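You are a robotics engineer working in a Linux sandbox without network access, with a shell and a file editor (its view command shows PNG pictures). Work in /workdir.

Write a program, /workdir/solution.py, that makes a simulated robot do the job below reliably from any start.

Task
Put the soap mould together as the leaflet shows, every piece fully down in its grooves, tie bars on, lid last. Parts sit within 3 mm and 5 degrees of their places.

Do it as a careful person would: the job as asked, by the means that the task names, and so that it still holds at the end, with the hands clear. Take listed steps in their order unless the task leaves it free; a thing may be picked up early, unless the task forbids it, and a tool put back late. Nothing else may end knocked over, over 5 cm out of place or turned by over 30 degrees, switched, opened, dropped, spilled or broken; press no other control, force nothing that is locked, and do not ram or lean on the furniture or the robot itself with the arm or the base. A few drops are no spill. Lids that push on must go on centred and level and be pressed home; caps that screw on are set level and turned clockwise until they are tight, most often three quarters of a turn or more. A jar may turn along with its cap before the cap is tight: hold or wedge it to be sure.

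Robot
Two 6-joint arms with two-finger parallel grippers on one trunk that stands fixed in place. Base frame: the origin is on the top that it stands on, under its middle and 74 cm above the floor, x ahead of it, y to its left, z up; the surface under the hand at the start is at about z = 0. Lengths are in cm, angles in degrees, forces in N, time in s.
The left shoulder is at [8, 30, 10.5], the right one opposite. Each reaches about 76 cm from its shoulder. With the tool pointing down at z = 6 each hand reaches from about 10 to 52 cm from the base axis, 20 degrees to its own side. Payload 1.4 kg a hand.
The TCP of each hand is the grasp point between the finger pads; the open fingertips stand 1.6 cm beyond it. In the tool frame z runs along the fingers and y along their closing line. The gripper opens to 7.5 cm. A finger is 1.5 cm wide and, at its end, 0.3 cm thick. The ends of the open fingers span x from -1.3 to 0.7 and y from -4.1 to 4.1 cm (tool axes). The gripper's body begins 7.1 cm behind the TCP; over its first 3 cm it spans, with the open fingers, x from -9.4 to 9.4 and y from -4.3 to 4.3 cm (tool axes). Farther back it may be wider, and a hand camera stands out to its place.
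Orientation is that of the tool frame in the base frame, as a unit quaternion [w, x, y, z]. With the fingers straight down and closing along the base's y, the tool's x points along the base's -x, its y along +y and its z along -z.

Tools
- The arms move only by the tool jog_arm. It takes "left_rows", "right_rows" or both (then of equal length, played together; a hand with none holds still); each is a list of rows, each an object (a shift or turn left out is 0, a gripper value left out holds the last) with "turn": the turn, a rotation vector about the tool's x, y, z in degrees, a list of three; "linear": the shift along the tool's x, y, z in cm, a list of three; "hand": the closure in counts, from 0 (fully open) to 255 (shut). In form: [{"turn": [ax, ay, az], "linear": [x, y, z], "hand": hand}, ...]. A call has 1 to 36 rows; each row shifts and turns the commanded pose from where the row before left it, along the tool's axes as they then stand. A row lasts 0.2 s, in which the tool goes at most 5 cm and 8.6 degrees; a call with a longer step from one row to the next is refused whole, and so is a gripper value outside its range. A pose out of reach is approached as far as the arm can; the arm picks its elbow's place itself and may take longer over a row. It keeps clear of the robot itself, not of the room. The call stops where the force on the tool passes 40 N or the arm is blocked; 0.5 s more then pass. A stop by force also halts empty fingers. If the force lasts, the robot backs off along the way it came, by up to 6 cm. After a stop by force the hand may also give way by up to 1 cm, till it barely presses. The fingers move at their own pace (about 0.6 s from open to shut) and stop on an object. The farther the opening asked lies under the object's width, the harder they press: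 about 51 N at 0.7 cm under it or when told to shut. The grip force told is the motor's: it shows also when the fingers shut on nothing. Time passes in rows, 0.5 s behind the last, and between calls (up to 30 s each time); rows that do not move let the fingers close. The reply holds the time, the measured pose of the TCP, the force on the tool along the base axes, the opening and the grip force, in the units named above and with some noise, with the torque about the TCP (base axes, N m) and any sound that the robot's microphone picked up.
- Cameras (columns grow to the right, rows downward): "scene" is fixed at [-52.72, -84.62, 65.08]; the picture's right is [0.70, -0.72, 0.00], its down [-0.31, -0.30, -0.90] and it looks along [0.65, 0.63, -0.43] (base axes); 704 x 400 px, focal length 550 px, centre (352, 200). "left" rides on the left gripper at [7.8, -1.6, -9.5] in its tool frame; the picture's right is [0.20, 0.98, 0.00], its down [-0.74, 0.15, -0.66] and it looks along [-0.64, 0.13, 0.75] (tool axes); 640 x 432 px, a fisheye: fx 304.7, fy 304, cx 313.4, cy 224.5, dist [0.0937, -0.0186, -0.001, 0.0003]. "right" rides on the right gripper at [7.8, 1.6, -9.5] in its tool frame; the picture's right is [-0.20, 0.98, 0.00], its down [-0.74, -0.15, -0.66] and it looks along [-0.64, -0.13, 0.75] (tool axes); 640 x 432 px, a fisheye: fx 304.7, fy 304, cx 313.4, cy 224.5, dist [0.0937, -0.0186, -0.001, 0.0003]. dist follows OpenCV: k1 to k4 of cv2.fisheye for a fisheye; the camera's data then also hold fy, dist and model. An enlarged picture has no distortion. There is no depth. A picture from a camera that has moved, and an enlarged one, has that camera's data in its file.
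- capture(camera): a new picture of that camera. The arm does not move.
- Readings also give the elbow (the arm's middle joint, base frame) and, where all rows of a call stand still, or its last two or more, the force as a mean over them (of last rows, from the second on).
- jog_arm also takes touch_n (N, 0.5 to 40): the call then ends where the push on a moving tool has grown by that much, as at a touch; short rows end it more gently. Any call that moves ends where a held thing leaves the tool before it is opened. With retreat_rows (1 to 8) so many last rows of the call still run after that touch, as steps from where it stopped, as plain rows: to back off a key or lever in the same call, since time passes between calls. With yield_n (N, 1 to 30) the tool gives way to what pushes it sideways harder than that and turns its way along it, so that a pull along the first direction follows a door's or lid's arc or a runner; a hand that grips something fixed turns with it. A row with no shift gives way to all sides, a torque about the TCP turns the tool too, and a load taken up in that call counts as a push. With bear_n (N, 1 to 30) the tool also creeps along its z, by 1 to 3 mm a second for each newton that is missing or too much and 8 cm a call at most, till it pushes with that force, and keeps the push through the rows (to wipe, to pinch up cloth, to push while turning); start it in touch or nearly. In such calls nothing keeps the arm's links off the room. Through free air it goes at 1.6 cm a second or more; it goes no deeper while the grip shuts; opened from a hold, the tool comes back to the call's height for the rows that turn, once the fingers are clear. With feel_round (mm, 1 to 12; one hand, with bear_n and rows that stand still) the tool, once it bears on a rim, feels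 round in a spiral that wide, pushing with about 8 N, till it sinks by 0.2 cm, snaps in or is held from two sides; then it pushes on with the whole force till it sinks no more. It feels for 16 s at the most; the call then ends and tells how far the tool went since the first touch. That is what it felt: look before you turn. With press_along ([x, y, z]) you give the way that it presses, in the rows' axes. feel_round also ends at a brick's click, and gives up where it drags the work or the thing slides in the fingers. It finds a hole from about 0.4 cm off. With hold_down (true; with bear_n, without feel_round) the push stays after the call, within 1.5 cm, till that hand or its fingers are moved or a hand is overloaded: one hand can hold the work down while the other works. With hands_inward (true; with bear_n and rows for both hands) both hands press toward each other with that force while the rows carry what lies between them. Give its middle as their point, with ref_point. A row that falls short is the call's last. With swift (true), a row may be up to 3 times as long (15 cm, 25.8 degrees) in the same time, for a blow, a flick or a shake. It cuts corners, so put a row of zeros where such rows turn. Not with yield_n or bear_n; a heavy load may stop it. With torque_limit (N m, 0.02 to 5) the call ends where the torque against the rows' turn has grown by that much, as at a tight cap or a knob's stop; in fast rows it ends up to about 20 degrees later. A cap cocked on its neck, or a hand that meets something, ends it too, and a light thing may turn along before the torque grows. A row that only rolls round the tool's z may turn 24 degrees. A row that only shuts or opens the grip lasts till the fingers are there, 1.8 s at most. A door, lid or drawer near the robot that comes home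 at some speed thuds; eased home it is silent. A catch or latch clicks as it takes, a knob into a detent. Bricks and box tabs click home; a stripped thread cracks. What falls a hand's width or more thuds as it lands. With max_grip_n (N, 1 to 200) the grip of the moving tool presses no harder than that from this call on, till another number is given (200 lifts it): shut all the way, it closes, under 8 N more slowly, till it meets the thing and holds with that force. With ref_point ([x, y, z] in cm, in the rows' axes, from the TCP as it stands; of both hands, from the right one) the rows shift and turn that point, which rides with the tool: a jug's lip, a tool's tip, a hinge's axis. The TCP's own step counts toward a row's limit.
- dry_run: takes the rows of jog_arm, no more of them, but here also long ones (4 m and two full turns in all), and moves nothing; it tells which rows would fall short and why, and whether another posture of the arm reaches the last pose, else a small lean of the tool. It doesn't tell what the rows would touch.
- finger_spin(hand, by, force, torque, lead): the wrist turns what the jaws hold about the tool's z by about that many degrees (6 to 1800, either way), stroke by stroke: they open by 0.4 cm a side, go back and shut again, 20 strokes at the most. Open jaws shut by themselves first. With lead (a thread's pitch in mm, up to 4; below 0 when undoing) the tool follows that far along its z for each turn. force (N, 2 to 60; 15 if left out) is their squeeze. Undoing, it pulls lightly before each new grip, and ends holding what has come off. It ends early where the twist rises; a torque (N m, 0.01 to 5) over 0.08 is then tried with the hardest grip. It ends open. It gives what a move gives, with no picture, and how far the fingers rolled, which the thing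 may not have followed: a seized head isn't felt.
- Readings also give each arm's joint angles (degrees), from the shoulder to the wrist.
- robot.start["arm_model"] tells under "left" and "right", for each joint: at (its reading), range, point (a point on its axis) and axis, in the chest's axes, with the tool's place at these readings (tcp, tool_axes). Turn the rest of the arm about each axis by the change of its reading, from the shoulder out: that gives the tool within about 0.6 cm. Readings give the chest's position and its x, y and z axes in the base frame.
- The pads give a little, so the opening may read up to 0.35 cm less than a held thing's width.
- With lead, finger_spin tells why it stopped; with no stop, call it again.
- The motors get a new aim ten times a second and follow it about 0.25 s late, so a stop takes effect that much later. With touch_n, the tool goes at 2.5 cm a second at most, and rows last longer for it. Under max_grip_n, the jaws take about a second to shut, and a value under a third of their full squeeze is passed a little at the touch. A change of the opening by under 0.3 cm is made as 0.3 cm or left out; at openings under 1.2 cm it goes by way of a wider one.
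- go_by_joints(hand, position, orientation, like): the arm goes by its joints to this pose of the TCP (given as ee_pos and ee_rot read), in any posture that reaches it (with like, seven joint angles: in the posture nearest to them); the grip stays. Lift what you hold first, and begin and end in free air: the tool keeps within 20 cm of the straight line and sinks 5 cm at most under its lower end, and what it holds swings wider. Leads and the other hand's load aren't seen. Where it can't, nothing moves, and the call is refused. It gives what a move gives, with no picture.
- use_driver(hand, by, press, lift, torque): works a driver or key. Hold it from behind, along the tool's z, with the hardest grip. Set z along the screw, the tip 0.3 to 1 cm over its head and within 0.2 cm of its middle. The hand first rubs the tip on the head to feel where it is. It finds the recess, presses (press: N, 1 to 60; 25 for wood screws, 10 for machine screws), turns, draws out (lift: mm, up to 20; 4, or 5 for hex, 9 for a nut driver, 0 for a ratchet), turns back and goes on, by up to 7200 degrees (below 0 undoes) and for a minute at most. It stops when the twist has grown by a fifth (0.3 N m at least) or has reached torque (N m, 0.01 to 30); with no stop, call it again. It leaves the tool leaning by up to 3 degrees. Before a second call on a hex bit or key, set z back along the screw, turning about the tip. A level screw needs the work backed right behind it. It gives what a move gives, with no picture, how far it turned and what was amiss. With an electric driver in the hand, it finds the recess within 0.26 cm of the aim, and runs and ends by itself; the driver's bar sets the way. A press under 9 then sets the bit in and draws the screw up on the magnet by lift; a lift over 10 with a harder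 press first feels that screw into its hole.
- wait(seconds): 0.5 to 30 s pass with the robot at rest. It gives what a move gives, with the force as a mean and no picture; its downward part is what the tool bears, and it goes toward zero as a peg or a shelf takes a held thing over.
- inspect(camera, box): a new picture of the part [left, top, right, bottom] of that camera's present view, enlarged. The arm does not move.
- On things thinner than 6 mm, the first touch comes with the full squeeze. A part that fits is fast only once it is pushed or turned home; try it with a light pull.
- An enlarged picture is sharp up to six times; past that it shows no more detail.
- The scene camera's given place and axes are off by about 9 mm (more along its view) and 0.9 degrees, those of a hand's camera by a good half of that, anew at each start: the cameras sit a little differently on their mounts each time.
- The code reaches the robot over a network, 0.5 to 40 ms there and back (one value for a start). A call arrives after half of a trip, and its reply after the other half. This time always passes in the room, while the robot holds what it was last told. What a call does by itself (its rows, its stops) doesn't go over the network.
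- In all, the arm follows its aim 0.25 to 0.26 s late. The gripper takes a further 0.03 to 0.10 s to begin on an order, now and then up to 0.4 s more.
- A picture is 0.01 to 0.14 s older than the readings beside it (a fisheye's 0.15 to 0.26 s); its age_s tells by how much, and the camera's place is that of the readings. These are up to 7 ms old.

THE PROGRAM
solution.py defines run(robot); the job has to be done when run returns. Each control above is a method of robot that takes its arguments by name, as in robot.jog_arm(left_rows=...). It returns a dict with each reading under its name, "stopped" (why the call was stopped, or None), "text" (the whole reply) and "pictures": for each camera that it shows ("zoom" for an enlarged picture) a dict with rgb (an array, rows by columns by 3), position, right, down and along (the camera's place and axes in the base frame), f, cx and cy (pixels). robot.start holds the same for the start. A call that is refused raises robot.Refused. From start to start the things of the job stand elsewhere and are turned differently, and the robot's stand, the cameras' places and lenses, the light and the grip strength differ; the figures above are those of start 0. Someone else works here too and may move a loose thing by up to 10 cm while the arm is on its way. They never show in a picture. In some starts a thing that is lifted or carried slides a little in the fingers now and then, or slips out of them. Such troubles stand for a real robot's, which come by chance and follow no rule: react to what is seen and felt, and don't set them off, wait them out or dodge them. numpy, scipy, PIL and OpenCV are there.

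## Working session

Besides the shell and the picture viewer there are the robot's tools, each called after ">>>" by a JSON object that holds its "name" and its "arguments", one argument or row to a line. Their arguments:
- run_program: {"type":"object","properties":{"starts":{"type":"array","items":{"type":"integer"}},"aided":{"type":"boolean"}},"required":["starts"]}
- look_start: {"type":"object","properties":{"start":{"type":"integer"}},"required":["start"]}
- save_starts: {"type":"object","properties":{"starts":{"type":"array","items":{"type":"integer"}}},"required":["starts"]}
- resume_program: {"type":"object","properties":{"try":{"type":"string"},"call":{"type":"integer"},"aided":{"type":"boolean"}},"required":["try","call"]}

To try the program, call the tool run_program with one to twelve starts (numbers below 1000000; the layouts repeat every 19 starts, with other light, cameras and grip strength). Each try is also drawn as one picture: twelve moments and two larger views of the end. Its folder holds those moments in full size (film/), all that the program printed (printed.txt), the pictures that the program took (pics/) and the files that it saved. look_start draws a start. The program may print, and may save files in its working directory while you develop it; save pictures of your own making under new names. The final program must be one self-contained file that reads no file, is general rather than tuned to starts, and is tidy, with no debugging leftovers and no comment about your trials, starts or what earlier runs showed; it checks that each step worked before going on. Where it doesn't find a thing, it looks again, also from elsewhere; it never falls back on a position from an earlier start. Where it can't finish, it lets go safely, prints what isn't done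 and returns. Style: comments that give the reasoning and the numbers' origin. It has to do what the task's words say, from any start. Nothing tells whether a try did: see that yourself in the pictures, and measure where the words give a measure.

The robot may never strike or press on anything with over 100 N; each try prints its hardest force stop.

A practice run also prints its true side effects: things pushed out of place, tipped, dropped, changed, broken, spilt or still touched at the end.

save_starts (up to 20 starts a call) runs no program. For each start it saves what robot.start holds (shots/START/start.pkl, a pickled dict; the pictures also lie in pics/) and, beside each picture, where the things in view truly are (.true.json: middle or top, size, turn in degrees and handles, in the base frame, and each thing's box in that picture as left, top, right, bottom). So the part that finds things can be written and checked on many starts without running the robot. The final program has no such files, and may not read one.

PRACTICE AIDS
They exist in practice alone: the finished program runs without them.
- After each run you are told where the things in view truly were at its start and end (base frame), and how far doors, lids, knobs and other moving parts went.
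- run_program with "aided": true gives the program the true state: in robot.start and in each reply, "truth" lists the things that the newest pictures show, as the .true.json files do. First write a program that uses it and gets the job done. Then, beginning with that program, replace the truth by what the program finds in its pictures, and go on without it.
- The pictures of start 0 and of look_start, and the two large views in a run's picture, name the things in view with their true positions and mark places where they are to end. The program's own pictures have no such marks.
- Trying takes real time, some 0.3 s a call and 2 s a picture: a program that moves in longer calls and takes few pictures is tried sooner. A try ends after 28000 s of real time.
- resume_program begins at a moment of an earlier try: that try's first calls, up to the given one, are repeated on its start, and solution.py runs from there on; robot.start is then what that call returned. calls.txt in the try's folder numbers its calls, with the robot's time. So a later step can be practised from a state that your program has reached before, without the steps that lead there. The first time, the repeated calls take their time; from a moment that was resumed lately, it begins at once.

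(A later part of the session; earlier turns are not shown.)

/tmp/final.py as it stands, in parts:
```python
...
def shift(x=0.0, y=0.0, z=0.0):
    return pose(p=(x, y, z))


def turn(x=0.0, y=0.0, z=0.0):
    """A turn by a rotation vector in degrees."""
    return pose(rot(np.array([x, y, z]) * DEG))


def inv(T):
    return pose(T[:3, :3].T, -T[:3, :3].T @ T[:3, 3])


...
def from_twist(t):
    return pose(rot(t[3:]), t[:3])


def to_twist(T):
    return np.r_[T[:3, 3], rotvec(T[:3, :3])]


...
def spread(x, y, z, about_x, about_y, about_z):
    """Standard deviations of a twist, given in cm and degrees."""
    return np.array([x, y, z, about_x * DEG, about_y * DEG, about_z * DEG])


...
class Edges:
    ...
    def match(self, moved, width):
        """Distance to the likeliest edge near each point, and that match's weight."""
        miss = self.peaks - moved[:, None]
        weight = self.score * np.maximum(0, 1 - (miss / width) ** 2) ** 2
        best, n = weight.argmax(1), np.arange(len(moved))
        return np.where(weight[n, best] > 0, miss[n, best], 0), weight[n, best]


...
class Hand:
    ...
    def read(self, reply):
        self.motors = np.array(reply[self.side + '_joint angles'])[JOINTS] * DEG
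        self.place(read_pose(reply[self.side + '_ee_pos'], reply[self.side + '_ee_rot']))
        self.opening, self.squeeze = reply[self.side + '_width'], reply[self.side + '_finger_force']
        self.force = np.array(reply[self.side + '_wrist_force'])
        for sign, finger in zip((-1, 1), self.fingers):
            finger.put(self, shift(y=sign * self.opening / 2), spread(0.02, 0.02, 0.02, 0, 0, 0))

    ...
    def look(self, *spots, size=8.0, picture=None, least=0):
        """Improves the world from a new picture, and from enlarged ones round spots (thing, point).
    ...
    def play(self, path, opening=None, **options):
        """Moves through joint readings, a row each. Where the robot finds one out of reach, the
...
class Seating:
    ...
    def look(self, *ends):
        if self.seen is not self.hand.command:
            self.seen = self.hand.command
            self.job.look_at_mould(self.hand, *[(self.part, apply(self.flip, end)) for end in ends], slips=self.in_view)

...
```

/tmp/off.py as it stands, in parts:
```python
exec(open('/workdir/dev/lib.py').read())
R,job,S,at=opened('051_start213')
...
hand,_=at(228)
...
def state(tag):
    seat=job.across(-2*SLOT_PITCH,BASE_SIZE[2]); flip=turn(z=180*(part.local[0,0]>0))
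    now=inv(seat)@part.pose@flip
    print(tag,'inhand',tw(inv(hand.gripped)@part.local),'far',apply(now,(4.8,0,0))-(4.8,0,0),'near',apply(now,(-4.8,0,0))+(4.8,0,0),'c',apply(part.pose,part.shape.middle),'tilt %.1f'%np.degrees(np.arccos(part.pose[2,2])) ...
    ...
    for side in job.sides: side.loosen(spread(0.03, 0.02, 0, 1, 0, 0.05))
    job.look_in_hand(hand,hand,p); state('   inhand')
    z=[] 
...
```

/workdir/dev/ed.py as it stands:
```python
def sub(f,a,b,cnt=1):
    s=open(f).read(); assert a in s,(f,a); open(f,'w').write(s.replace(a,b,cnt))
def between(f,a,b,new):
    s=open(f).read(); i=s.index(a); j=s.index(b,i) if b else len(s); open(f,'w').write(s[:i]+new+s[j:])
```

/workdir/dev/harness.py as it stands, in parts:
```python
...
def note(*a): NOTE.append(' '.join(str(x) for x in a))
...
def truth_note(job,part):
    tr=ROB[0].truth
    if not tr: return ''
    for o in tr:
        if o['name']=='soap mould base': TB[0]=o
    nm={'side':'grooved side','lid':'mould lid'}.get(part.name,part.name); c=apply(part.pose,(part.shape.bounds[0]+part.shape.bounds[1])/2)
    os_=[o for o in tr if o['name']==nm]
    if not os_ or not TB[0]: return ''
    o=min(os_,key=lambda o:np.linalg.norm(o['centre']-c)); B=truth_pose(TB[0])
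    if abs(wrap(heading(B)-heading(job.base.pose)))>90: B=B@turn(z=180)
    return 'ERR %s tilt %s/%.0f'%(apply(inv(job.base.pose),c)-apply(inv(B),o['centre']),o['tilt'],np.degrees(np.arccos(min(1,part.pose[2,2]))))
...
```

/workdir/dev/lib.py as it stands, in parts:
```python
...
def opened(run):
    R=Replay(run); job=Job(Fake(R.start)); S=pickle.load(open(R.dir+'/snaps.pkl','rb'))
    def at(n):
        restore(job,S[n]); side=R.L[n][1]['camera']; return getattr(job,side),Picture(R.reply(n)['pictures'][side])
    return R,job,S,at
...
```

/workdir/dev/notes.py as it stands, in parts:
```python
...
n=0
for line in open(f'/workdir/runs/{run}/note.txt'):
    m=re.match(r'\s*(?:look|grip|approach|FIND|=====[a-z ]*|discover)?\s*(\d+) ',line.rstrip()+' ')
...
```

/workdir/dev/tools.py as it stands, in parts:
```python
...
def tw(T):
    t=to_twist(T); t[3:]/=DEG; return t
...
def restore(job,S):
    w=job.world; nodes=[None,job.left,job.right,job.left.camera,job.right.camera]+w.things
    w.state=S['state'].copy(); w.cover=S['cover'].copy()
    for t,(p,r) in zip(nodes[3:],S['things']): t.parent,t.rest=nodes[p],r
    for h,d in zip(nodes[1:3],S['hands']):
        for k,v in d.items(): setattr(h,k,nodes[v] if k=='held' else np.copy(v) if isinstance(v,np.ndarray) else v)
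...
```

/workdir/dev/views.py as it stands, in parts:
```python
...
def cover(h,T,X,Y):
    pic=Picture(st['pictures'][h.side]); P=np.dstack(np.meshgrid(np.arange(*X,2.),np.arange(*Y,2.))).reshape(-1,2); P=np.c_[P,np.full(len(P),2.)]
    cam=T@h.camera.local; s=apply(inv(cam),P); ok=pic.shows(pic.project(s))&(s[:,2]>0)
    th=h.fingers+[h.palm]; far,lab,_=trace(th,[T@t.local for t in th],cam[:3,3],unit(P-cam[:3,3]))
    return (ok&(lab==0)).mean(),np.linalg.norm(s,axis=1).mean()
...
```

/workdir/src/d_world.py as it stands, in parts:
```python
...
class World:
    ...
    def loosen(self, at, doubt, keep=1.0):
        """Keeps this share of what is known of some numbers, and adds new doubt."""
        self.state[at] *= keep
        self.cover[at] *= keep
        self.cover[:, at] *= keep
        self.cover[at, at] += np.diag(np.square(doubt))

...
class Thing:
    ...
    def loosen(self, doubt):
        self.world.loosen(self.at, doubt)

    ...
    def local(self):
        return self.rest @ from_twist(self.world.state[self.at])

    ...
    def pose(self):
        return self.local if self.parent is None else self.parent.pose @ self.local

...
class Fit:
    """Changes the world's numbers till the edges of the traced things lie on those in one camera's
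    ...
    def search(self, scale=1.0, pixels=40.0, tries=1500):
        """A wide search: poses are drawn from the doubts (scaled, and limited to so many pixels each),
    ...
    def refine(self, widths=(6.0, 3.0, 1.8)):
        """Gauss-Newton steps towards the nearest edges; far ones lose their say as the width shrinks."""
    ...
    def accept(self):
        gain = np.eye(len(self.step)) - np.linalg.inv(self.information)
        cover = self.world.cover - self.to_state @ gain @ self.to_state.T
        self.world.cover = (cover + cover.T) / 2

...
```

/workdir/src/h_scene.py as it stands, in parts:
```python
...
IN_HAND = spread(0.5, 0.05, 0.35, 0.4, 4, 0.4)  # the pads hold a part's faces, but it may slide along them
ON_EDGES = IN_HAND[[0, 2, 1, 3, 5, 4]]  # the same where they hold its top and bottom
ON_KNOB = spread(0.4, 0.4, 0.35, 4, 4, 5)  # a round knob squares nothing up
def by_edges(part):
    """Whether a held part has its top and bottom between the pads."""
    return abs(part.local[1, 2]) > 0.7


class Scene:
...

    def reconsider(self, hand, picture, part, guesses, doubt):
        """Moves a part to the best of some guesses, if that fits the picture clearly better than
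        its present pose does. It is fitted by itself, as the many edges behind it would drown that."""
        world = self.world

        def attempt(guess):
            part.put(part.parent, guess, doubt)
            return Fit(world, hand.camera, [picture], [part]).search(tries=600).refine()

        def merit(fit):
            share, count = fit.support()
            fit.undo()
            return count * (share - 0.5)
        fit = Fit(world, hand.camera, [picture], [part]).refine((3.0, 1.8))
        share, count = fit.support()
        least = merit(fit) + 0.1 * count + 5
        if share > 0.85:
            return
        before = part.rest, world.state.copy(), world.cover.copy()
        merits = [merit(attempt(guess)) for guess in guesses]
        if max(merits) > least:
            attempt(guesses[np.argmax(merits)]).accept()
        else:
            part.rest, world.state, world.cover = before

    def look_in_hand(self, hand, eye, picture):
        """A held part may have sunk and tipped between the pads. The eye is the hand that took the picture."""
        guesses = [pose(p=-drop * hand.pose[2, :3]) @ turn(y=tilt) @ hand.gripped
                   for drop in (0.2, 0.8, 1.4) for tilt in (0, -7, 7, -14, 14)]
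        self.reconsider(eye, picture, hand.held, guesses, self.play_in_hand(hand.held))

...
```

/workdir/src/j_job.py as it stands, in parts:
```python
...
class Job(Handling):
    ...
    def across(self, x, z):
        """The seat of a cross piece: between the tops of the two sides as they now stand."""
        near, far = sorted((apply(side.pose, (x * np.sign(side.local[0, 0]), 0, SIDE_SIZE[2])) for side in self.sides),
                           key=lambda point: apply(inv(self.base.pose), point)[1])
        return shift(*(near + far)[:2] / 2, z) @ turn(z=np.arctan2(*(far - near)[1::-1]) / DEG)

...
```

```bash
cd /workdir/src; python3 - <<'EOF'
exec(open('../dev/ed.py').read())
between('h_scene.py','IN_HAND = ','ON_KNOB = ','''# How a held part may move, in its own axes: it slides along the pads, and they give a little across.
SLIDING, GIVE = spread(0.5, 0, 0.35, 0, 4, 0), spread(0, 0.05, 0, 0.4, 0, 0.4)
''')
between('h_scene.py','        world = self.world\n\n        def attempt','        def merit','''        world, rest, local, cover = self.world, part.rest, part.local, self.world.cover

        def attempt(guess):
            part.rest, world.cover = guess @ inv(local) @ rest, cover.copy()
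            part.loosen(doubt)
            return Fit(world, hand.camera, [picture], [part]).search(tries=600).refine()

''')
between('h_scene.py','        before = part.rest, world.state.copy()','    def look_at_mould','''        merits = [merit(attempt(guess)) for guess in guesses]
        if max(merits) > least:
            attempt(guesses[np.argmax(merits)]).accept()
        else:
            part.rest, world.cover = rest, cover

    def look_in_hand(self, hand, eye, picture):
        """A held part may have sunk and tipped between the pads. The eye is the hand that took the picture.
        Seen nearly edge on, 1 mm across the pads looks like 6 mm along them, so that is tried only after."""
        part = hand.held
        plane = from_twist(to_twist(part.local @ inv(hand.gripped)) * (GIVE > 0))
        guesses = [plane @ pose(p=-drop * hand.pose[2, :3] * (1, 0, 1)) @ turn(y=tilt) @ hand.gripped
                   for drop in (0.2, 0.8, 1.4) for tilt in (0, -7, 7, -14, 14)]
        self.reconsider(eye, picture, part, guesses, self.play_in_hand(part, SLIDING))
        self.reconsider(eye, picture, part, [part.local], self.play_in_hand(part))

    def play_in_hand(self, part, play=SLIDING + GIVE):
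        return ON_KNOB if part is self.lid else play[[0, 2, 1, 3, 5, 4]] if by_edges(part) else play

''')
EOF
cd ..; python3 /tmp/off.py; cat > dev/ih2.py <<'EOF'
exec(open('/workdir/dev/lib.py').read())
import importlib.util
g={}; exec(compile(''.join(open(f).read() for f in sorted(glob.glob('/workdir/old/src_final_a/[a-y]_*.py'))),'old','exec'),g)
class Old(Job):
    pass
import types
def old_fn(name):
    f=getattr(g['Scene'],name); G=dict(globals()); G.update(IN_HAND=g['IN_HAND'],ON_EDGES=g['ON_EDGES']); return types.FunctionType(f.__code__,G,name,f.__defaults__)
for n in ('reconsider','look_in_hand','play_in_hand'): setattr(Old,n,old_fn(n))
NM={'side':'grooved side','lid':'mould lid'}
for run in sys.argv[1:]:
    R,job,S,at=opened(run)
    notes=open(R.dir+'/note.txt').read().split('\n'); keys=sorted(S); ev=[]
    for i,l in enumerate(notes):
        if 'inhand' in l:
            m=next(re.match(r'\s+look (\d+)',x) for x in notes[i:] if re.match(r'\s+look (\d+)',x)); ev.append(max(k for k in keys if k<=int(m.group(1))))
    for n in ev:
        h,p=at(n)
        if not h.held or h.held is job.lid: continue
        # reference: the truth at a later look over the mould
        part=h.held; k=job.world.things.index(part); ref=None
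        later=[m for m in keys if m>n and S[m]['hands'][h is job.right]['held']==S[n]['hands'][h is job.right]['held']]
        later=[m for m in later if all(S[q]['hands'][h is job.right]['held']==S[n]['hands'][h is job.right]['held'] for q in keys if n<=q<=m)][:4]
        if later:
            m=later[-1]; at(m); ref=part.local.copy()
        out=[]
        for cls in (Old,Job):
            h,p=at(n); job.__class__=cls; t=time.process_time(); b=part.local
            job.look_in_hand(h,h,p); h.look(picture=p)
            mid=shift(*part.shape.middle)
            out.append('%s %.1fs'%(tw(inv(mid)@inv(ref if ref is not None else b)@part.local@mid),time.process_time()-t))
        job.__class__=Job
        print(run,n,part.name,'slide',tw(inv(mid)@inv(b)@part.local@mid)[[0,2,4]],'later' if later else 'NOREF',[e for e in ev if later and n<e<=later[-1]] or '','\n     old',out[0],'\n     new',out[1],flush=True)
EOF
(python3 dev/ih2.py 048_start101 048_start133 048_start134 048_start135 048_start137 048_start138 045_start119 > /tmp/a.txt 2>&1 &  python3 dev/ih2.py 048_start140 048_start141 048_start142 048_start143 048_start144 051_start210 051_start213 047_start119 > /tmp/b.txt 2>&1; wait); cat /tmp/a.txt /tmp/b.txt
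```

```text
261 before inhand [0. 0. 0. 0. 0. 0.] far [-30.09 -20.12   8.81] near [-28.6  -25.26   8.94] c [ 22.74 -26.53  14.2 ] tilt 0.9
   inhand inhand [0. 0. 0. 0. 0. 0.] far [-30.09 -20.12   8.81] near [-28.6  -25.26   8.94] c [ 22.74 -26.53  14.2 ] tilt 0.9
   after inhand [ 0.09  0.03  0.11  0.42 -0.88  0.1 ] far [-29.78 -20.28   8.94] near [-28.24 -25.5    8.91] c [ 22.78 -26.56  14.25] tilt 0.2
    (np.float64(0.9059180576631259), 659) (np.float64(0.9090909090909091), 66) []
264 before inhand [ 0.09  0.03  0.11  0.42 -0.88  0.1 ] far [-0.39  0.04  9.69] near [-0.39 -0.16  9.78] c [20.09  9.97 15.06] tilt 0.6
   inhand inhand [ 0.37  0.03 -0.62  0.45 -5.52  0.08] far [-0.15  0.03  9.34] near [-0.12 -0.15  8.65] c [20.1  10.01 14.31] tilt 4.1
   after inhand [ 0.35  0.03 -0.62  0.44 -5.47  0.08] far [-0.07 -0.03  9.38] near [-0.04 -0.2   8.69] c [20.01 10.   14.35] tilt 4.1
    (np.float64(0.9254901960784314), 765) (np.float64(0.8356164383561644), 73) []
270 before inhand [ 0.35  0.03 -0.62  0.44 -5.47  0.08] far [0.58 0.14 6.16] near [0.7  0.03 7.67] c [20.58 11.2  12.21] tilt 9.0
   inhand inhand [ 0.61  0.04 -0.88  0.44 -8.32  0.07] far [0.8  0.14 6.08] near [0.85 0.03 7.11] c [20.61 11.24 11.9 ] tilt 6.2
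   after inhand [ 0.62  0.03 -0.9   0.48 -8.24  0.01] far [0.8  0.1  6.03] near [0.85 0.01 7.08] c [20.66 11.21 11.86] tilt 6.3
    (np.float64(0.8777335984095428), 1006) (np.float64(0.7522935779816514), 109) []
277 before inhand [ 0.62  0.03 -0.9   0.48 -8.24  0.01] far [0.01 0.1  5.95] near [0.15 0.14 7.58] c [20.3  10.76 12.05] tilt 9.8
   inhand inhand [ 0.62  0.03 -0.9   0.48 -8.24  0.01] far [0.01 0.1  5.95] near [0.15 0.14 7.58] c [20.3  10.76 12.05] tilt 9.8
   after inhand [ 0.63  0.02 -0.92  0.52 -8.16 -0.02] far [-0.09 -0.19  5.97] near [ 0.06 -0.08  7.62] c [20.43 10.73 12.08] tilt 9.9
    (np.float64(0.8833333333333333), 1020) (np.float64(0.7572815533980582), 103) []
287 before inhand [ 0.63  0.02 -0.92  0.52 -8.16 -0.02] far [ 0.01 -0.11  6.87] near [ 0.07 -0.04  7.94] c [20.35 10.65 12.72] tilt 6.5
   inhand inhand [ 0.63  0.02 -0.92  0.52 -8.16 -0.02] far [ 0.01 -0.11  6.87] near [ 0.07 -0.04  7.94] c [20.35 10.65 12.72] tilt 6.5
   after inhand [ 0.64  0.02 -0.93  0.52 -8.19 -0.01] far [0.09 0.11 6.86] near [0.15 0.16 7.93] c [20.23 10.69 12.7 ] tilt 6.6
    (np.float64(0.8719441210710128), 859) (np.float64(0.8235294117647058), 68) []
289 before inhand [ 0.64  0.02 -0.93  0.52 -8.19 -0.01] far [-0.01 -0.04  5.09] near [0.25 0.03 7.3 ] c [20.5  10.89 11.45] tilt 13.3
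   inhand inhand [ 0.64  0.02 -0.93  0.52 -8.19 -0.01] far [-0.01 -0.04  5.09] near [0.25 0.03 7.3 ] c [20.5  10.89 11.45] tilt 13.3
   after inhand [ 0.64  0.02 -0.93  0.53 -8.17 -0.02] far [-0.01 -0.03  5.03] near [0.25 0.01 7.24] c [20.47 10.89 11.38] tilt 13.3
    (np.float64(0.8804123711340206), 970) (np.float64(0.7425742574257426), 101) []
048_start101 112 side slide [ 0.03 -0.01 -0.68] NOREF  
     old [ 0.03  0.   -0.01  0.17 -0.7  -0.03] 5.6s 
     new [ 0.03 -0.   -0.01  0.   -0.68  0.02] 3.8s
048_start101 132 end board slide [ 0.23  0.18 -0.33] later  
     old [-0.03  0.02  0.03 -0.04 -0.46  0.04] 3.0s 
     new [-0.02  0.01 -0.02  0.18  0.54  0.18] 4.4s
048_start101 548 tie bar slide [-0.01  0.38 -0.41] later  
     old [ 0.    0.    0.   -0.21 -0.01  0.03] 3.1s 
     new [ 0.02  0.01 -0.01  0.11 -0.04  0.03] 3.4s
048_start133 112 end board slide [ 0.12  0.09 -0.32] later  
     old [ 0.02  0.   -0.01 -0.    0.06  0.05] 4.6s 
     new [-0.01  0.03  0.02 -0.24 -0.15  0.34] 3.9s
048_start133 159 end board slide [ 0.2  -0.18 -2.71] later  
     old [-0.03  0.01  0.04 -0.28 -0.32  0.01] 2.9s 
     new [-0.03  0.    0.04 -0.24 -0.37 -0.05] 3.5s
048_start133 364 divider slide [ 0.16 -0.27 -1.71] later [367] 
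     old [-0.01 -0.    0.34  0.29  1.96  0.05] 5.0s 
     new [-0.02  0.01  0.36  0.27  1.87  0.1 ] 3.3s
048_start133 367 divider slide [ 0.02 -0.33 -2.04] later  
     old [-0.01  0.01  0.03 -0.14 -0.17  0.11] 2.4s 
     new [-0.    0.    0.01  0.23 -0.07 -0.  ] 6.1s
048_start133 758 tie bar slide [-0.    0.26  2.3 ] NOREF  
     old [ 0.    0.1   0.28  1.17  2.4  -0.62] 4.3s 
     new [-0.    0.09  0.26 -0.05  2.3  -0.57] 7.3s
048_start134 79 side slide [-0.03 -0.02  0.37] NOREF  
     old [-0.02 -0.01 -0.02  0.03  0.21  0.07] 5.7s 
     new [-0.03  0.   -0.02 -0.03  0.37  0.14] 4.7s
048_start135 174 end board slide [ 0. -0.  0.] later  
     old [ 0.01 -0.02 -0.04  0.26  0.38 -0.23] 4.5s 
     new [ 0.18 -0.04 -0.05  0.39  0.07  0.16] 5.0s
048_start135 466 tie bar slide [-0.06 -0.03 -0.61] later  
     old [-0.  0. -0.  0. -0. -0.] 4.6s 
     new [ 0.01 -0.   -0.02 -0.07 -0.07 -0.06] 3.5s
048_start137 141 end board slide [ 0.05 -0.36 -4.22] later  
     old [ 0.03 -0.01 -0.03  0.08  0.1   0.03] 3.8s 
     new [ 0.28 -0.05 -0.13  0.51 -0.06  0.43] 3.6s
048_start138 74 side slide [-0.03  0.02  0.84] NOREF  
     old [-0.03 -0.01 -0.01 -0.05  0.68  0.09] 6.1s 
     new [-0.03  0.01  0.02  0.03  0.84  0.09] 6.6s
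048_start138 145 end board slide [-0.05 -0.46  2.38] later  
     old [-0.03  0.02 -0.08 -0.14 -0.56 -0.05] 4.4s 
     new [-0.18  0.07 -0.25 -0.83 -1.35 -0.06] 4.4s
048_start138 188 end board slide [-0.08 -0.36  2.53] later  
     old [ 0.01 -0.01  0.01  0.13  0.02  0.1 ] 4.1s 
     new [-0.01 -0.01 -0.01  0.1  -0.03  0.36] 5.8s
048_start138 222 divider slide [-0.25 -0.53  1.43] later  
     old [ 0.03 -0.02  0.04  0.02  0.44  0.31] 4.3s 
     new [-0.02  0.02 -0.04 -0.33 -0.07  0.04] 4.9s
048_start138 325 divider slide [-0.06 -0.59  4.74] later  
     old [ 0.01 -0.    0.01  0.02  0.08  0.05] 3.9s 
     new [-0.01  0.01 -0.02 -0.19 -0.16 -0.16] 3.3s
045_start119 38 side slide [ 0.23 -0.15 -7.38] later  
     old [-0.03 -0.11 -0.03 -2.31  0.28  0.13] 10.3s 
     new [-0.04 -0.12 -0.02 -2.34  0.31  0.16] 10.7s
045_start119 61 side slide [ 0.22 -0.09 -3.15] later  
     old [-0.   -0.01  0.02  0.   -0.06  0.07] 6.1s 
     new [ 0.2   0.12 -0.05  2.14 -1.36 -0.31] 7.4s
048_start140 94 side slide [ 0.16  0.17 -0.08] later  
     old [-0.01 -0.    0.01  0.04  0.03 -0.09] 5.9s 
     new [ 0.05  0.01 -0.05  0.12  0.12  0.01] 3.7s
048_start141 138 end board slide [-0.    0.   -0.01] later  
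     old [-0.02  0.    0.01 -0.02  0.01 -0.01] 3.0s 
     new [ 0.3  -0.01 -0.02  0.23 -0.73  0.62] 5.3s
048_start141 286 divider slide [ 0.11 -0.43 -1.91] later  
     old [-0.04  0.03  0.05 -0.23 -0.2   0.25] 3.4s 
     new [-0.02  0.02  0.01 -0.16  0.33  0.25] 3.7s
048_start142 124 end board slide [ 0.22  0.2  -0.08] later  
     old [-0.03  0.02  0.01 -0.19 -0.11  0.11] 5.2s 
     new [-0.04 -0.   -0.   -0.    0.05 -0.04] 2.7s
048_start142 224 divider slide [-0.05 -0.49  2.21] later  
     old [ 0.01  0.    0.02 -0.03  0.09  0.07] 2.9s 
     new [ 0.   -0.01  0.02  0.05  0.04  0.14] 3.3s
048_start143 88 side slide [-0.01 -0.33 -0.2 ] later  
     old [ 0.01  0.   -0.05  0.01  0.19  0.06] 5.2s 
     new [ 0.08  0.01 -0.1   0.02  0.05  0.1 ] 3.6s
048_start143 122 end board slide [ 0.07 -0.24 -3.68] later  
     old [ 0.02 -0.01 -0.02  0.15  0.1   0.1 ] 5.5s 
     new [ 0.02 -0.   -0.02  0.17  0.1   0.01] 4.6s
048_start143 176 end board slide [ 0.27 -0.01 -0.33] later [179] 
     old [-0.07  0.02  0.42 -0.35  1.62  0.38] 5.3s 
     new [-0.04 -0.01  0.38 -0.04  2.01  0.19] 4.9s
048_start143 179 end board slide [ 0.12 -0.45 -2.06] later  
     old [ 0.   -0.   -0.   -0.05 -0.03  0.01] 5.2s 
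     new [ 0.03 -0.   -0.03 -0.1  -0.44  0.15] 4.5s
048_start143 255 divider slide [ 0.05 -0.4  -1.27] later  
     old [-0.01  0.01  0.02 -0.1  -0.18  0.12] 5.7s 
     new [-0.01  0.02  0.02 -0.01 -0.19  0.04] 5.3s
048_start144 141 end board slide [ 0.   -0.    0.01] later  
     old [ 0.    0.01 -0.   -0.06 -0.01  0.03] 5.5s 
     new [ 0.36  0.    0.02 -0.09 -1.78  1.01] 2.9s
048_start144 173 end board slide [ 0.18  0.02 -0.15] later  
     old [-0.01  0.02  0.01 -0.12 -0.1   0.13] 3.5s 
     new [ 0.01 -0.03 -0.04  0.3   0.38 -0.22] 2.7s
048_start144 480 tie bar slide [0.03 0.08 0.21] later  
     old [-0.02  0.01  0.03  0.05  0.14 -0.02] 4.1s 
     new [-0.   -0.   -0.01 -0.33  0.05  0.01] 6.0s
051_start210 92 side slide [-0.13 -1.27 -0.17] later  
     old [-0.01 -0.    0.   -0.07  0.02 -0.08] 5.6s 
     new [-0.   -0.01  0.   -0.08 -0.01 -0.03] 4.4s
051_start210 161 end board slide [-0.56  0.11  0.5 ] later  
     old [-0.    0.01  0.   -0.02 -0.05  0.06] 3.4s 
     new [-0.01  0.01  0.01  0.05 -0.03 -0.13] 4.8s
051_start210 327 divider slide [ 0.02 -0.24 -1.16] later [332] 
     old [-0.49  0.08  0.69 -0.77  2.27 -0.21] 6.4s 
     new [-0.07  0.04  0.58 -0.37  1.75  0.34] 4.1s
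051_start210 332 divider slide [ 0.26 -0.33 -4.45] later  
     old [-0.01  0.    0.02 -0.09 -0.08  0.06] 5.8s 
     new [-0.25  0.06  0.35 -0.57 -2.17 -0.05] 3.3s
051_start213 52 side slide [-0.05  0.01  0.29] later [56] 
     old [ 0.06 -0.    0.63 -0.14 -0.55 -0.2 ] 5.6s 
     new [ 0.06  0.    0.63 -0.15 -0.55 -0.19] 6.9s
051_start213 56 side slide [-0.08 -0.63  0.71] later  
     old [ 0.   -0.01  0.   -0.08  0.04 -0.04] 7.2s 
     new [-0.01 -0.    0.   -0.04  0.16 -0.14] 6.7s
051_start213 155 end board slide [ 0.06 -0.99 -5.53] later  
     old [ 0.03 -0.02 -0.03  0.12 -0.04 -0.08] 3.2s 
     new [ 0.4  -0.06 -0.18  0.63 -0.82  0.27] 5.3s
051_start213 190 end board slide [ 0.21  0.06 -0.32] later  
     old [-0.01  0.    0.   -0.17  0.    0.14] 2.8s 
     new [-0.02 -0.    0.   -0.12 -0.    0.16] 2.8s
047_start119 23 side slide [-0.16 -0.32 -0.13] later  
     old [ 0.01  0.12  0.    2.11 -0.13  0.02] 3.7s 
     new [-0.01  0.06 -0.02  1.87 -0.14 -0.12] 4.0s
[ WARN:0@209.274] global loadsave.cpp:275 findDecoder imread_(''): can't open/read file: check file path/integrity
Traceback (most recent call last):
  File "/workdir/dev/ih2.py", line 25, in <module>
    m=later[-1]; at(m); ref=part.local.copy()
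                 ~~^^^
  File "<string>", line 17, in at
  File "/workdir/dev/replay.py", line 14, in reply
    if r.get('pictures'): r['pictures']={c:dict(p,rgb=cv2.imread(s.at[i,c])[...,::-1].copy()) for c,p in r['pictures'].items()}
                                                      ~~~~~~~~~~~~~~~~~~~~~^^^^^^^^^^
TypeError: 'NoneType' object is not subscriptable
```

```bash
cd /workdir; cat > /tmp/seq.py <<'EOF'
exec(open('/workdir/dev/lib.py').read())
for run in sys.argv[1:]:
    R,job,S,at=opened(run); keys=sorted(S); last=None; seq=[]
    def flush():
        if len(seq)>2: print(run[4:],name[:3],' | '.join('%5.2f %5.2f %4.1f'%tuple(s) for s in seq[1:3]+seq[-1:]),'|| %5.2f %4.1f %4.1f'%tuple(oop))
    for n in keys:
        restore(job,S[n]); h=job.right; p=h.held
        if p is not last: flush(); seq=[]; last=p
        if p in job.ends+job.dividers:
            name=p.name; g=inv(h.gripped)[:3,3]; t=tw(shift(*-g)@inv(h.gripped)@p.local@shift(*g)); s=np.sign(h.gripped[0,0])*-1
            seq.append((t[0]*s,t[2],t[4]*s)); oop=t[[1,3,5]]*[s,s,1]
EOF
python3 /tmp/seq.py $(ls runs | grep "^048\|^051") | sort -k2,2 -s
```

```text
start101 div  0.15  0.06 -0.3 |  0.15  0.06 -0.3 |  0.13  0.07 -0.6 || -0.05  0.4  0.0
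start101 div  0.13  0.09 -0.9 |  0.14  0.09 -0.8 |  0.15  0.07 -0.5 || -0.06  0.6  0.0
start101 div  0.14  0.05 -0.5 |  0.14  0.05 -0.5 |  0.13  0.05 -0.3 || -0.05  0.5 -0.0
start101 div  0.13  0.06 -0.7 |  0.13  0.07 -0.8 |  0.13  0.06 -0.5 || -0.06  0.6 -0.0
start101 div  0.19  0.04 -0.8 |  0.18  0.04 -0.8 |  0.19  0.03 -0.4 || -0.05  0.6 -0.0
start133 div  0.18  0.01 -0.6 |  0.18  0.01 -0.5 |  0.17  0.01 -0.4 || -0.02  0.8 -0.1
start133 div  0.15  0.03  0.1 |  0.16  0.03  0.1 |  0.15  0.03  0.0 || -0.02  0.7 -0.1
start133 div  0.14  0.07 -0.5 |  0.15  0.06 -0.4 |  0.14  0.06 -0.3 || -0.02  0.7 -0.1
start133 div  0.18  0.07 -0.5 |  0.19  0.06 -0.5 |  0.19  0.06 -0.3 || -0.02  0.8 -0.1
start133 div  0.14 -0.29 -1.6 |  0.12 -0.60 -3.8 |  0.13 -0.63 -3.6 || -0.02  0.6  0.0
start134 div  0.06  0.00 -1.0 |  0.07 -0.01 -0.9 |  0.08 -0.03 -0.6 || -0.01  0.6 -0.2
start134 div  0.14 -0.01 -0.9 |  0.14 -0.01 -1.0 |  0.17 -0.05 -0.6 || -0.01  0.6 -0.2
start134 div  0.14 -0.01 -0.9 |  0.15 -0.01 -0.8 |  0.17 -0.05 -0.6 || -0.02  0.6 -0.2
start134 div  0.17  0.01 -0.7 |  0.17  0.01 -0.8 |  0.19 -0.02 -0.5 || -0.02  0.6 -0.2
start134 div  0.10  0.07 -1.0 |  0.10  0.07 -1.0 |  0.14  0.02 -0.6 || -0.01  0.6 -0.1
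start135 div  0.15  0.02 -0.6 |  0.14  0.02 -0.6 |  0.15  0.00 -0.4 || -0.02  0.6 -0.0
start135 div  0.16  0.06 -0.8 |  0.16  0.07 -0.8 |  0.17  0.04 -0.6 || -0.02  0.6 -0.0
start135 div  0.16  0.02 -0.7 |  0.16  0.01 -0.7 |  0.18 -0.01 -0.5 || -0.02  0.6  0.0
start135 div  0.14  0.05 -0.4 |  0.14  0.05 -0.4 |  0.14  0.04 -0.3 || -0.02  0.6  0.0
start135 div  0.10  0.04 -1.0 |  0.12  0.02 -0.8 |  0.14 -0.01 -0.5 || -0.02  0.6  0.0
start136 div  0.13  0.03 -0.2 |  0.13  0.03 -0.3 |  0.14  0.03 -0.4 ||  0.00  0.8 -0.3
start136 div  0.17  0.00 -0.6 |  0.17 -0.00 -0.5 |  0.17 -0.01 -0.6 ||  0.00  0.8 -0.3
start136 div  0.09  0.03 -0.6 |  0.09  0.04 -0.6 |  0.11  0.02 -0.5 ||  0.00  0.7 -0.2
start136 div  0.11  0.02 -0.6 |  0.12  0.01 -0.6 |  0.13  0.00 -0.5 || -0.00  0.8 -0.3
start136 div  0.08  0.03 -0.7 |  0.09  0.02 -0.7 |  0.10  0.00 -0.6 || -0.01  0.8 -0.2
start137 div  0.12  0.08 -0.7 |  0.11  0.08 -0.8 |  0.14  0.04 -0.4 || -0.05  0.8  0.0
start137 div  0.11  0.02 -0.7 |  0.12  0.02 -0.7 |  0.14 -0.01 -0.4 || -0.04  0.7  0.1
start137 div  0.19  0.01 -0.6 |  0.18  0.03 -0.7 |  0.19  0.01 -0.5 || -0.04  0.7  0.1
start137 div  0.15  0.03 -0.6 |  0.15  0.04 -0.8 |  0.17  0.00 -0.4 || -0.04  0.7  0.1
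start137 div  0.12  0.08 -0.5 |  0.13  0.07 -0.5 |  0.15  0.05 -0.3 || -0.04  0.8  0.1
start138 div  0.16 -0.44 -1.9 |  0.16 -0.45 -1.9 |  0.20 -0.49 -1.4 || -0.00  0.6 -0.2
start138 div  0.14  0.03 -0.9 |  0.14  0.04 -1.0 |  0.17  0.00 -0.7 ||  0.01  0.5 -0.2
start138 div  0.15 -0.00  0.7 |  0.10 -0.55 -4.3 |  0.10 -0.57 -4.2 ||  0.00  0.5 -0.1
start138 div  0.12  0.05 -0.7 |  0.13  0.03 -0.5 |  0.14  0.02 -0.5 ||  0.00  0.5 -0.1
start138 div  0.03  0.14 -0.9 |  0.02  0.15 -0.9 |  0.05  0.11 -0.5 ||  0.01  0.5 -0.1
start140 div  0.09  0.02 -0.8 |  0.06  0.06 -1.1 |  0.04  0.09 -1.4 ||  0.03  0.3 -0.0
start140 div  0.13  0.04 -0.9 |  0.15  0.02 -0.7 |  0.19 -0.03 -0.6 || -0.01  0.7 -0.2
start140 div  0.19 -0.02 -0.2 |  0.19 -0.01 -0.4 |  0.21 -0.04 -0.3 || -0.01  0.6 -0.2
start140 div  0.14 -0.01 -1.1 |  0.16 -0.03 -0.8 |  0.20 -0.08 -0.4 || -0.02  0.7 -0.2
start140 div  0.16  0.05 -0.6 |  0.16  0.05 -0.7 |  0.18  0.03 -0.5 || -0.00  0.6 -0.2
start141 div  0.16  0.05 -0.9 |  0.15  0.07 -1.0 |  0.19  0.01 -0.4 || -0.00  0.8  0.1
start141 div  0.11  0.17 -1.0 |  0.08  0.20 -1.2 |  0.18 -0.24 -3.4 ||  0.02  0.5  0.2
start141 div  0.24 -0.03 -0.8 |  0.24 -0.03 -0.9 |  0.27 -0.07 -0.6 || -0.01  0.7  0.1
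start141 div  0.13 -0.02 -0.8 |  0.13 -0.02 -0.9 |  0.17 -0.07 -0.4 || -0.01  0.7  0.1
start141 div  0.07  0.05 -0.8 |  0.06  0.07 -1.0 |  0.06  0.06 -1.0 ||  0.03  0.5  0.4
start142 div  0.23 -0.02 -0.7 |  0.24 -0.50 -2.9 |  0.24 -0.53 -2.9 || -0.00  0.5 -0.1
start142 div  0.16  0.01 -0.5 |  0.17  0.02 -0.7 |  0.17  0.01 -0.7 || -0.00  0.6 -0.1
start142 div  0.11  0.04 -0.2 |  0.12  0.04 -0.4 |  0.13  0.04 -0.4 || -0.01  0.6 -0.1
start142 div  0.16  0.02 -0.2 |  0.16  0.03 -0.5 |  0.16  0.03 -0.7 || -0.01  0.5 -0.1
start142 div  0.13  0.03 -0.4 |  0.14  0.03 -0.5 |  0.14  0.03 -0.5 || -0.01  0.5 -0.1
start143 div  0.11  0.02 -0.6 |  0.11  0.03 -0.7 |  0.13 -0.01 -0.3 || -0.01  0.7 -0.6
start143 div  0.10  0.03 -0.6 |  0.14 -0.37 -1.8 |  0.15 -0.38 -1.6 || -0.02  0.7 -0.5
start143 div  0.10  0.04 -0.8 |  0.10  0.04 -0.8 |  0.15 -0.02 -0.3 || -0.01  0.7 -0.5
start143 div  0.09  0.05 -0.7 |  0.10  0.04 -0.6 |  0.14 -0.01 -0.2 || -0.02  0.7 -0.5
start143 div  0.10  0.04 -0.8 |  0.10  0.04 -0.8 |  0.13 -0.01 -0.4 || -0.02  0.7 -0.5
start144 div  0.11  0.10 -0.9 |  0.10  0.11 -1.0 |  0.12  0.07 -0.7 || -0.01  0.5  0.1
start144 div  0.12  0.02 -0.7 |  0.12  0.02 -0.7 |  0.15 -0.03 -0.3 || -0.03  0.7  0.0
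start144 div  0.10  0.04 -1.1 |  0.08  0.07 -1.3 |  0.09  0.05 -1.1 ||  0.01  0.3  0.3
start144 div  0.11  0.06 -0.7 |  0.11  0.07 -0.8 |  0.13  0.05 -0.5 || -0.01  0.4  0.2
start144 div  0.12  0.13 -0.8 |  0.12  0.11 -0.7 |  0.15  0.09 -0.4 || -0.03  0.8 -0.0
start210 div  0.13 -0.05 -0.3 |  0.14 -0.05 -0.3 |  0.14 -0.06 -0.3 || -0.04  0.9 -0.1
start210 div  0.12 -0.42 -1.6 |  0.13 -0.42 -1.6 |  0.15 -0.45 -1.4 || -0.04  0.8 -0.1
start210 div  0.11  0.02 -0.9 | -0.30 -0.14 -1.6 |  0.19 -0.79 -3.8 || -0.04  0.8 -0.1
start210 div  0.13  0.03 -0.8 |  0.12  0.04 -1.0 |  0.17 -0.03 -0.2 || -0.03  0.6  0.1
start210 div  0.07 -0.30 -1.7 |  0.07 -0.29 -1.8 |  0.16 -0.41 -0.9 || -0.04  0.7  0.0
start213 div  0.07  0.06 -0.7 |  0.06  0.07 -0.9 |  0.10  0.02 -0.4 || -0.02  0.6 -0.1
start213 div  0.14  0.03 -0.6 |  0.10  0.06 -0.9 |  0.09  0.07 -1.0 || -0.00  0.4  0.1
start213 div  0.18 -0.61 -2.2 |  0.20 -0.64 -2.3 |  0.19 -0.63 -2.8 || -0.03  0.6 -0.1
start213 div  0.17  0.06 -0.6 |  0.16  0.07 -0.7 |  0.16  0.06 -0.7 || -0.00  0.4  0.1
start213 div  0.09  0.07 -0.9 |  0.07  0.10 -1.2 |  0.10  0.05 -0.8 || -0.01  0.5  0.1
start101 end  0.19  0.23 -1.3 |  0.19  0.23 -1.3 |  0.23  0.20 -0.7 || -0.07  0.2  0.3
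start101 end  0.27  0.03 -0.2 |  0.27  0.03 -0.2 |  0.27  0.04 -0.3 || -0.07  0.3  0.1
start133 end  0.15  0.06 -0.1 |  0.14  0.06 -0.1 |  0.14  0.07 -0.2 || -0.03  0.3  0.1
start133 end  0.13 -0.18 -2.7 |  0.13 -0.19 -2.6 |  0.17 -0.22 -2.4 || -0.03  0.4 -0.1
start134 end  0.16 -0.02 -0.0 |  0.16 -0.02 -0.1 |  0.13  0.00 -0.3 || -0.01  0.3 -0.3
start134 end  0.18  0.09 -0.3 |  0.20  0.08 -0.2 |  0.20  0.06 -0.1 || -0.02  0.3 -0.2
start135 end  0.11  0.09 -0.6 |  0.10  0.08 -0.5 |  0.13  0.06 -0.4 || -0.02  0.3  0.2
start135 end  0.21  0.03 -0.2 |  0.20  0.04 -0.2 |  0.03  0.09 -0.3 ||  0.01 -0.0 -0.1
start136 end  0.15  0.02 -0.5 |  0.14  0.01 -0.5 |  0.15  0.00 -0.3 || -0.00  0.5 -0.3
start136 end  0.18 -0.01 -0.3 |  0.16 -0.01 -0.2 |  0.13  0.00 -0.4 || -0.01  0.7 -0.2
start137 end  0.16  0.05 -0.1 | -0.13 -0.22 -4.1 | -0.17 -0.19 -4.2 ||  0.02 -0.1 -0.2
start137 end  0.17  0.03 -0.2 |  0.17  0.03 -0.2 |  0.18  0.03 -0.3 || -0.06  0.6  0.2
start138 end  0.20  0.04 -0.7 |  0.02 -0.26 -3.9 | -0.03 -0.18 -4.5 ||  0.08 -0.6  0.0
start138 end  0.22  0.08 -0.9 |  0.21  0.09 -1.0 |  0.24 -0.26 -3.6 ||  0.01  0.1 -0.2
start140 end  0.19 -0.08 -0.2 |  0.17 -0.07 -0.2 |  0.14 -0.06 -0.2 || -0.01  0.4 -0.2
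start140 end  0.23  0.00 -0.5 |  0.23 -0.01 -0.4 |  0.20 -0.00 -0.3 || -0.02  0.6 -0.2
start141 end  0.19  0.02 -0.0 |  0.19  0.02 -0.0 | -0.09  0.04  0.7 ||  0.02  0.2 -0.6
start141 end  0.15  0.14 -0.3 |  0.14  0.14 -0.3 |  0.16  0.13 -0.4 || -0.00  0.5  0.1
start142 end  0.23  0.21 -0.2 |  0.24  0.21 -0.2 |  0.25  0.20 -0.2 || -0.03  0.3  0.4
start142 end  0.31  0.11 -0.2 |  0.29  0.13 -0.2 |  0.28  0.14 -0.5 || -0.03  0.5 -0.0
start143 end -0.00 -0.24 -3.7 | -0.01 -0.24 -3.7 | -0.03 -0.21 -3.8 ||  0.07 -0.3 -0.4
start143 end  0.22  0.04 -0.7 |  0.27 -0.38 -2.4 |  0.27 -0.38 -2.3 || -0.04  0.8 -0.7
start144 end  0.03  0.15 -1.5 |  0.07  0.12 -1.4 | -0.21  0.07  0.6 ||  0.02  0.1 -0.9
start144 end  0.14  0.07 -0.6 |  0.15  0.07 -0.6 |  0.15  0.06 -0.5 || -0.00  0.2  0.5
start210 end  0.16 -0.03 -0.2 |  0.17 -0.03 -0.1 | -0.39  0.07  0.6 ||  0.01  0.0 -0.9
start210 end  0.27 -0.07  0.2 |  0.28 -0.08  0.1 |  0.28 -0.08  0.1 || -0.05  0.6  0.0
start213 end  0.22 -0.04 -0.3 | -0.21 -0.92 -5.1 | -0.25 -0.89 -5.0 ||  0.03 -0.0 -0.4
start213 end  0.22  0.06 -0.3 |  0.22  0.06 -0.3 |  0.23  0.06 -0.3 || -0.06  0.9  0.1
```

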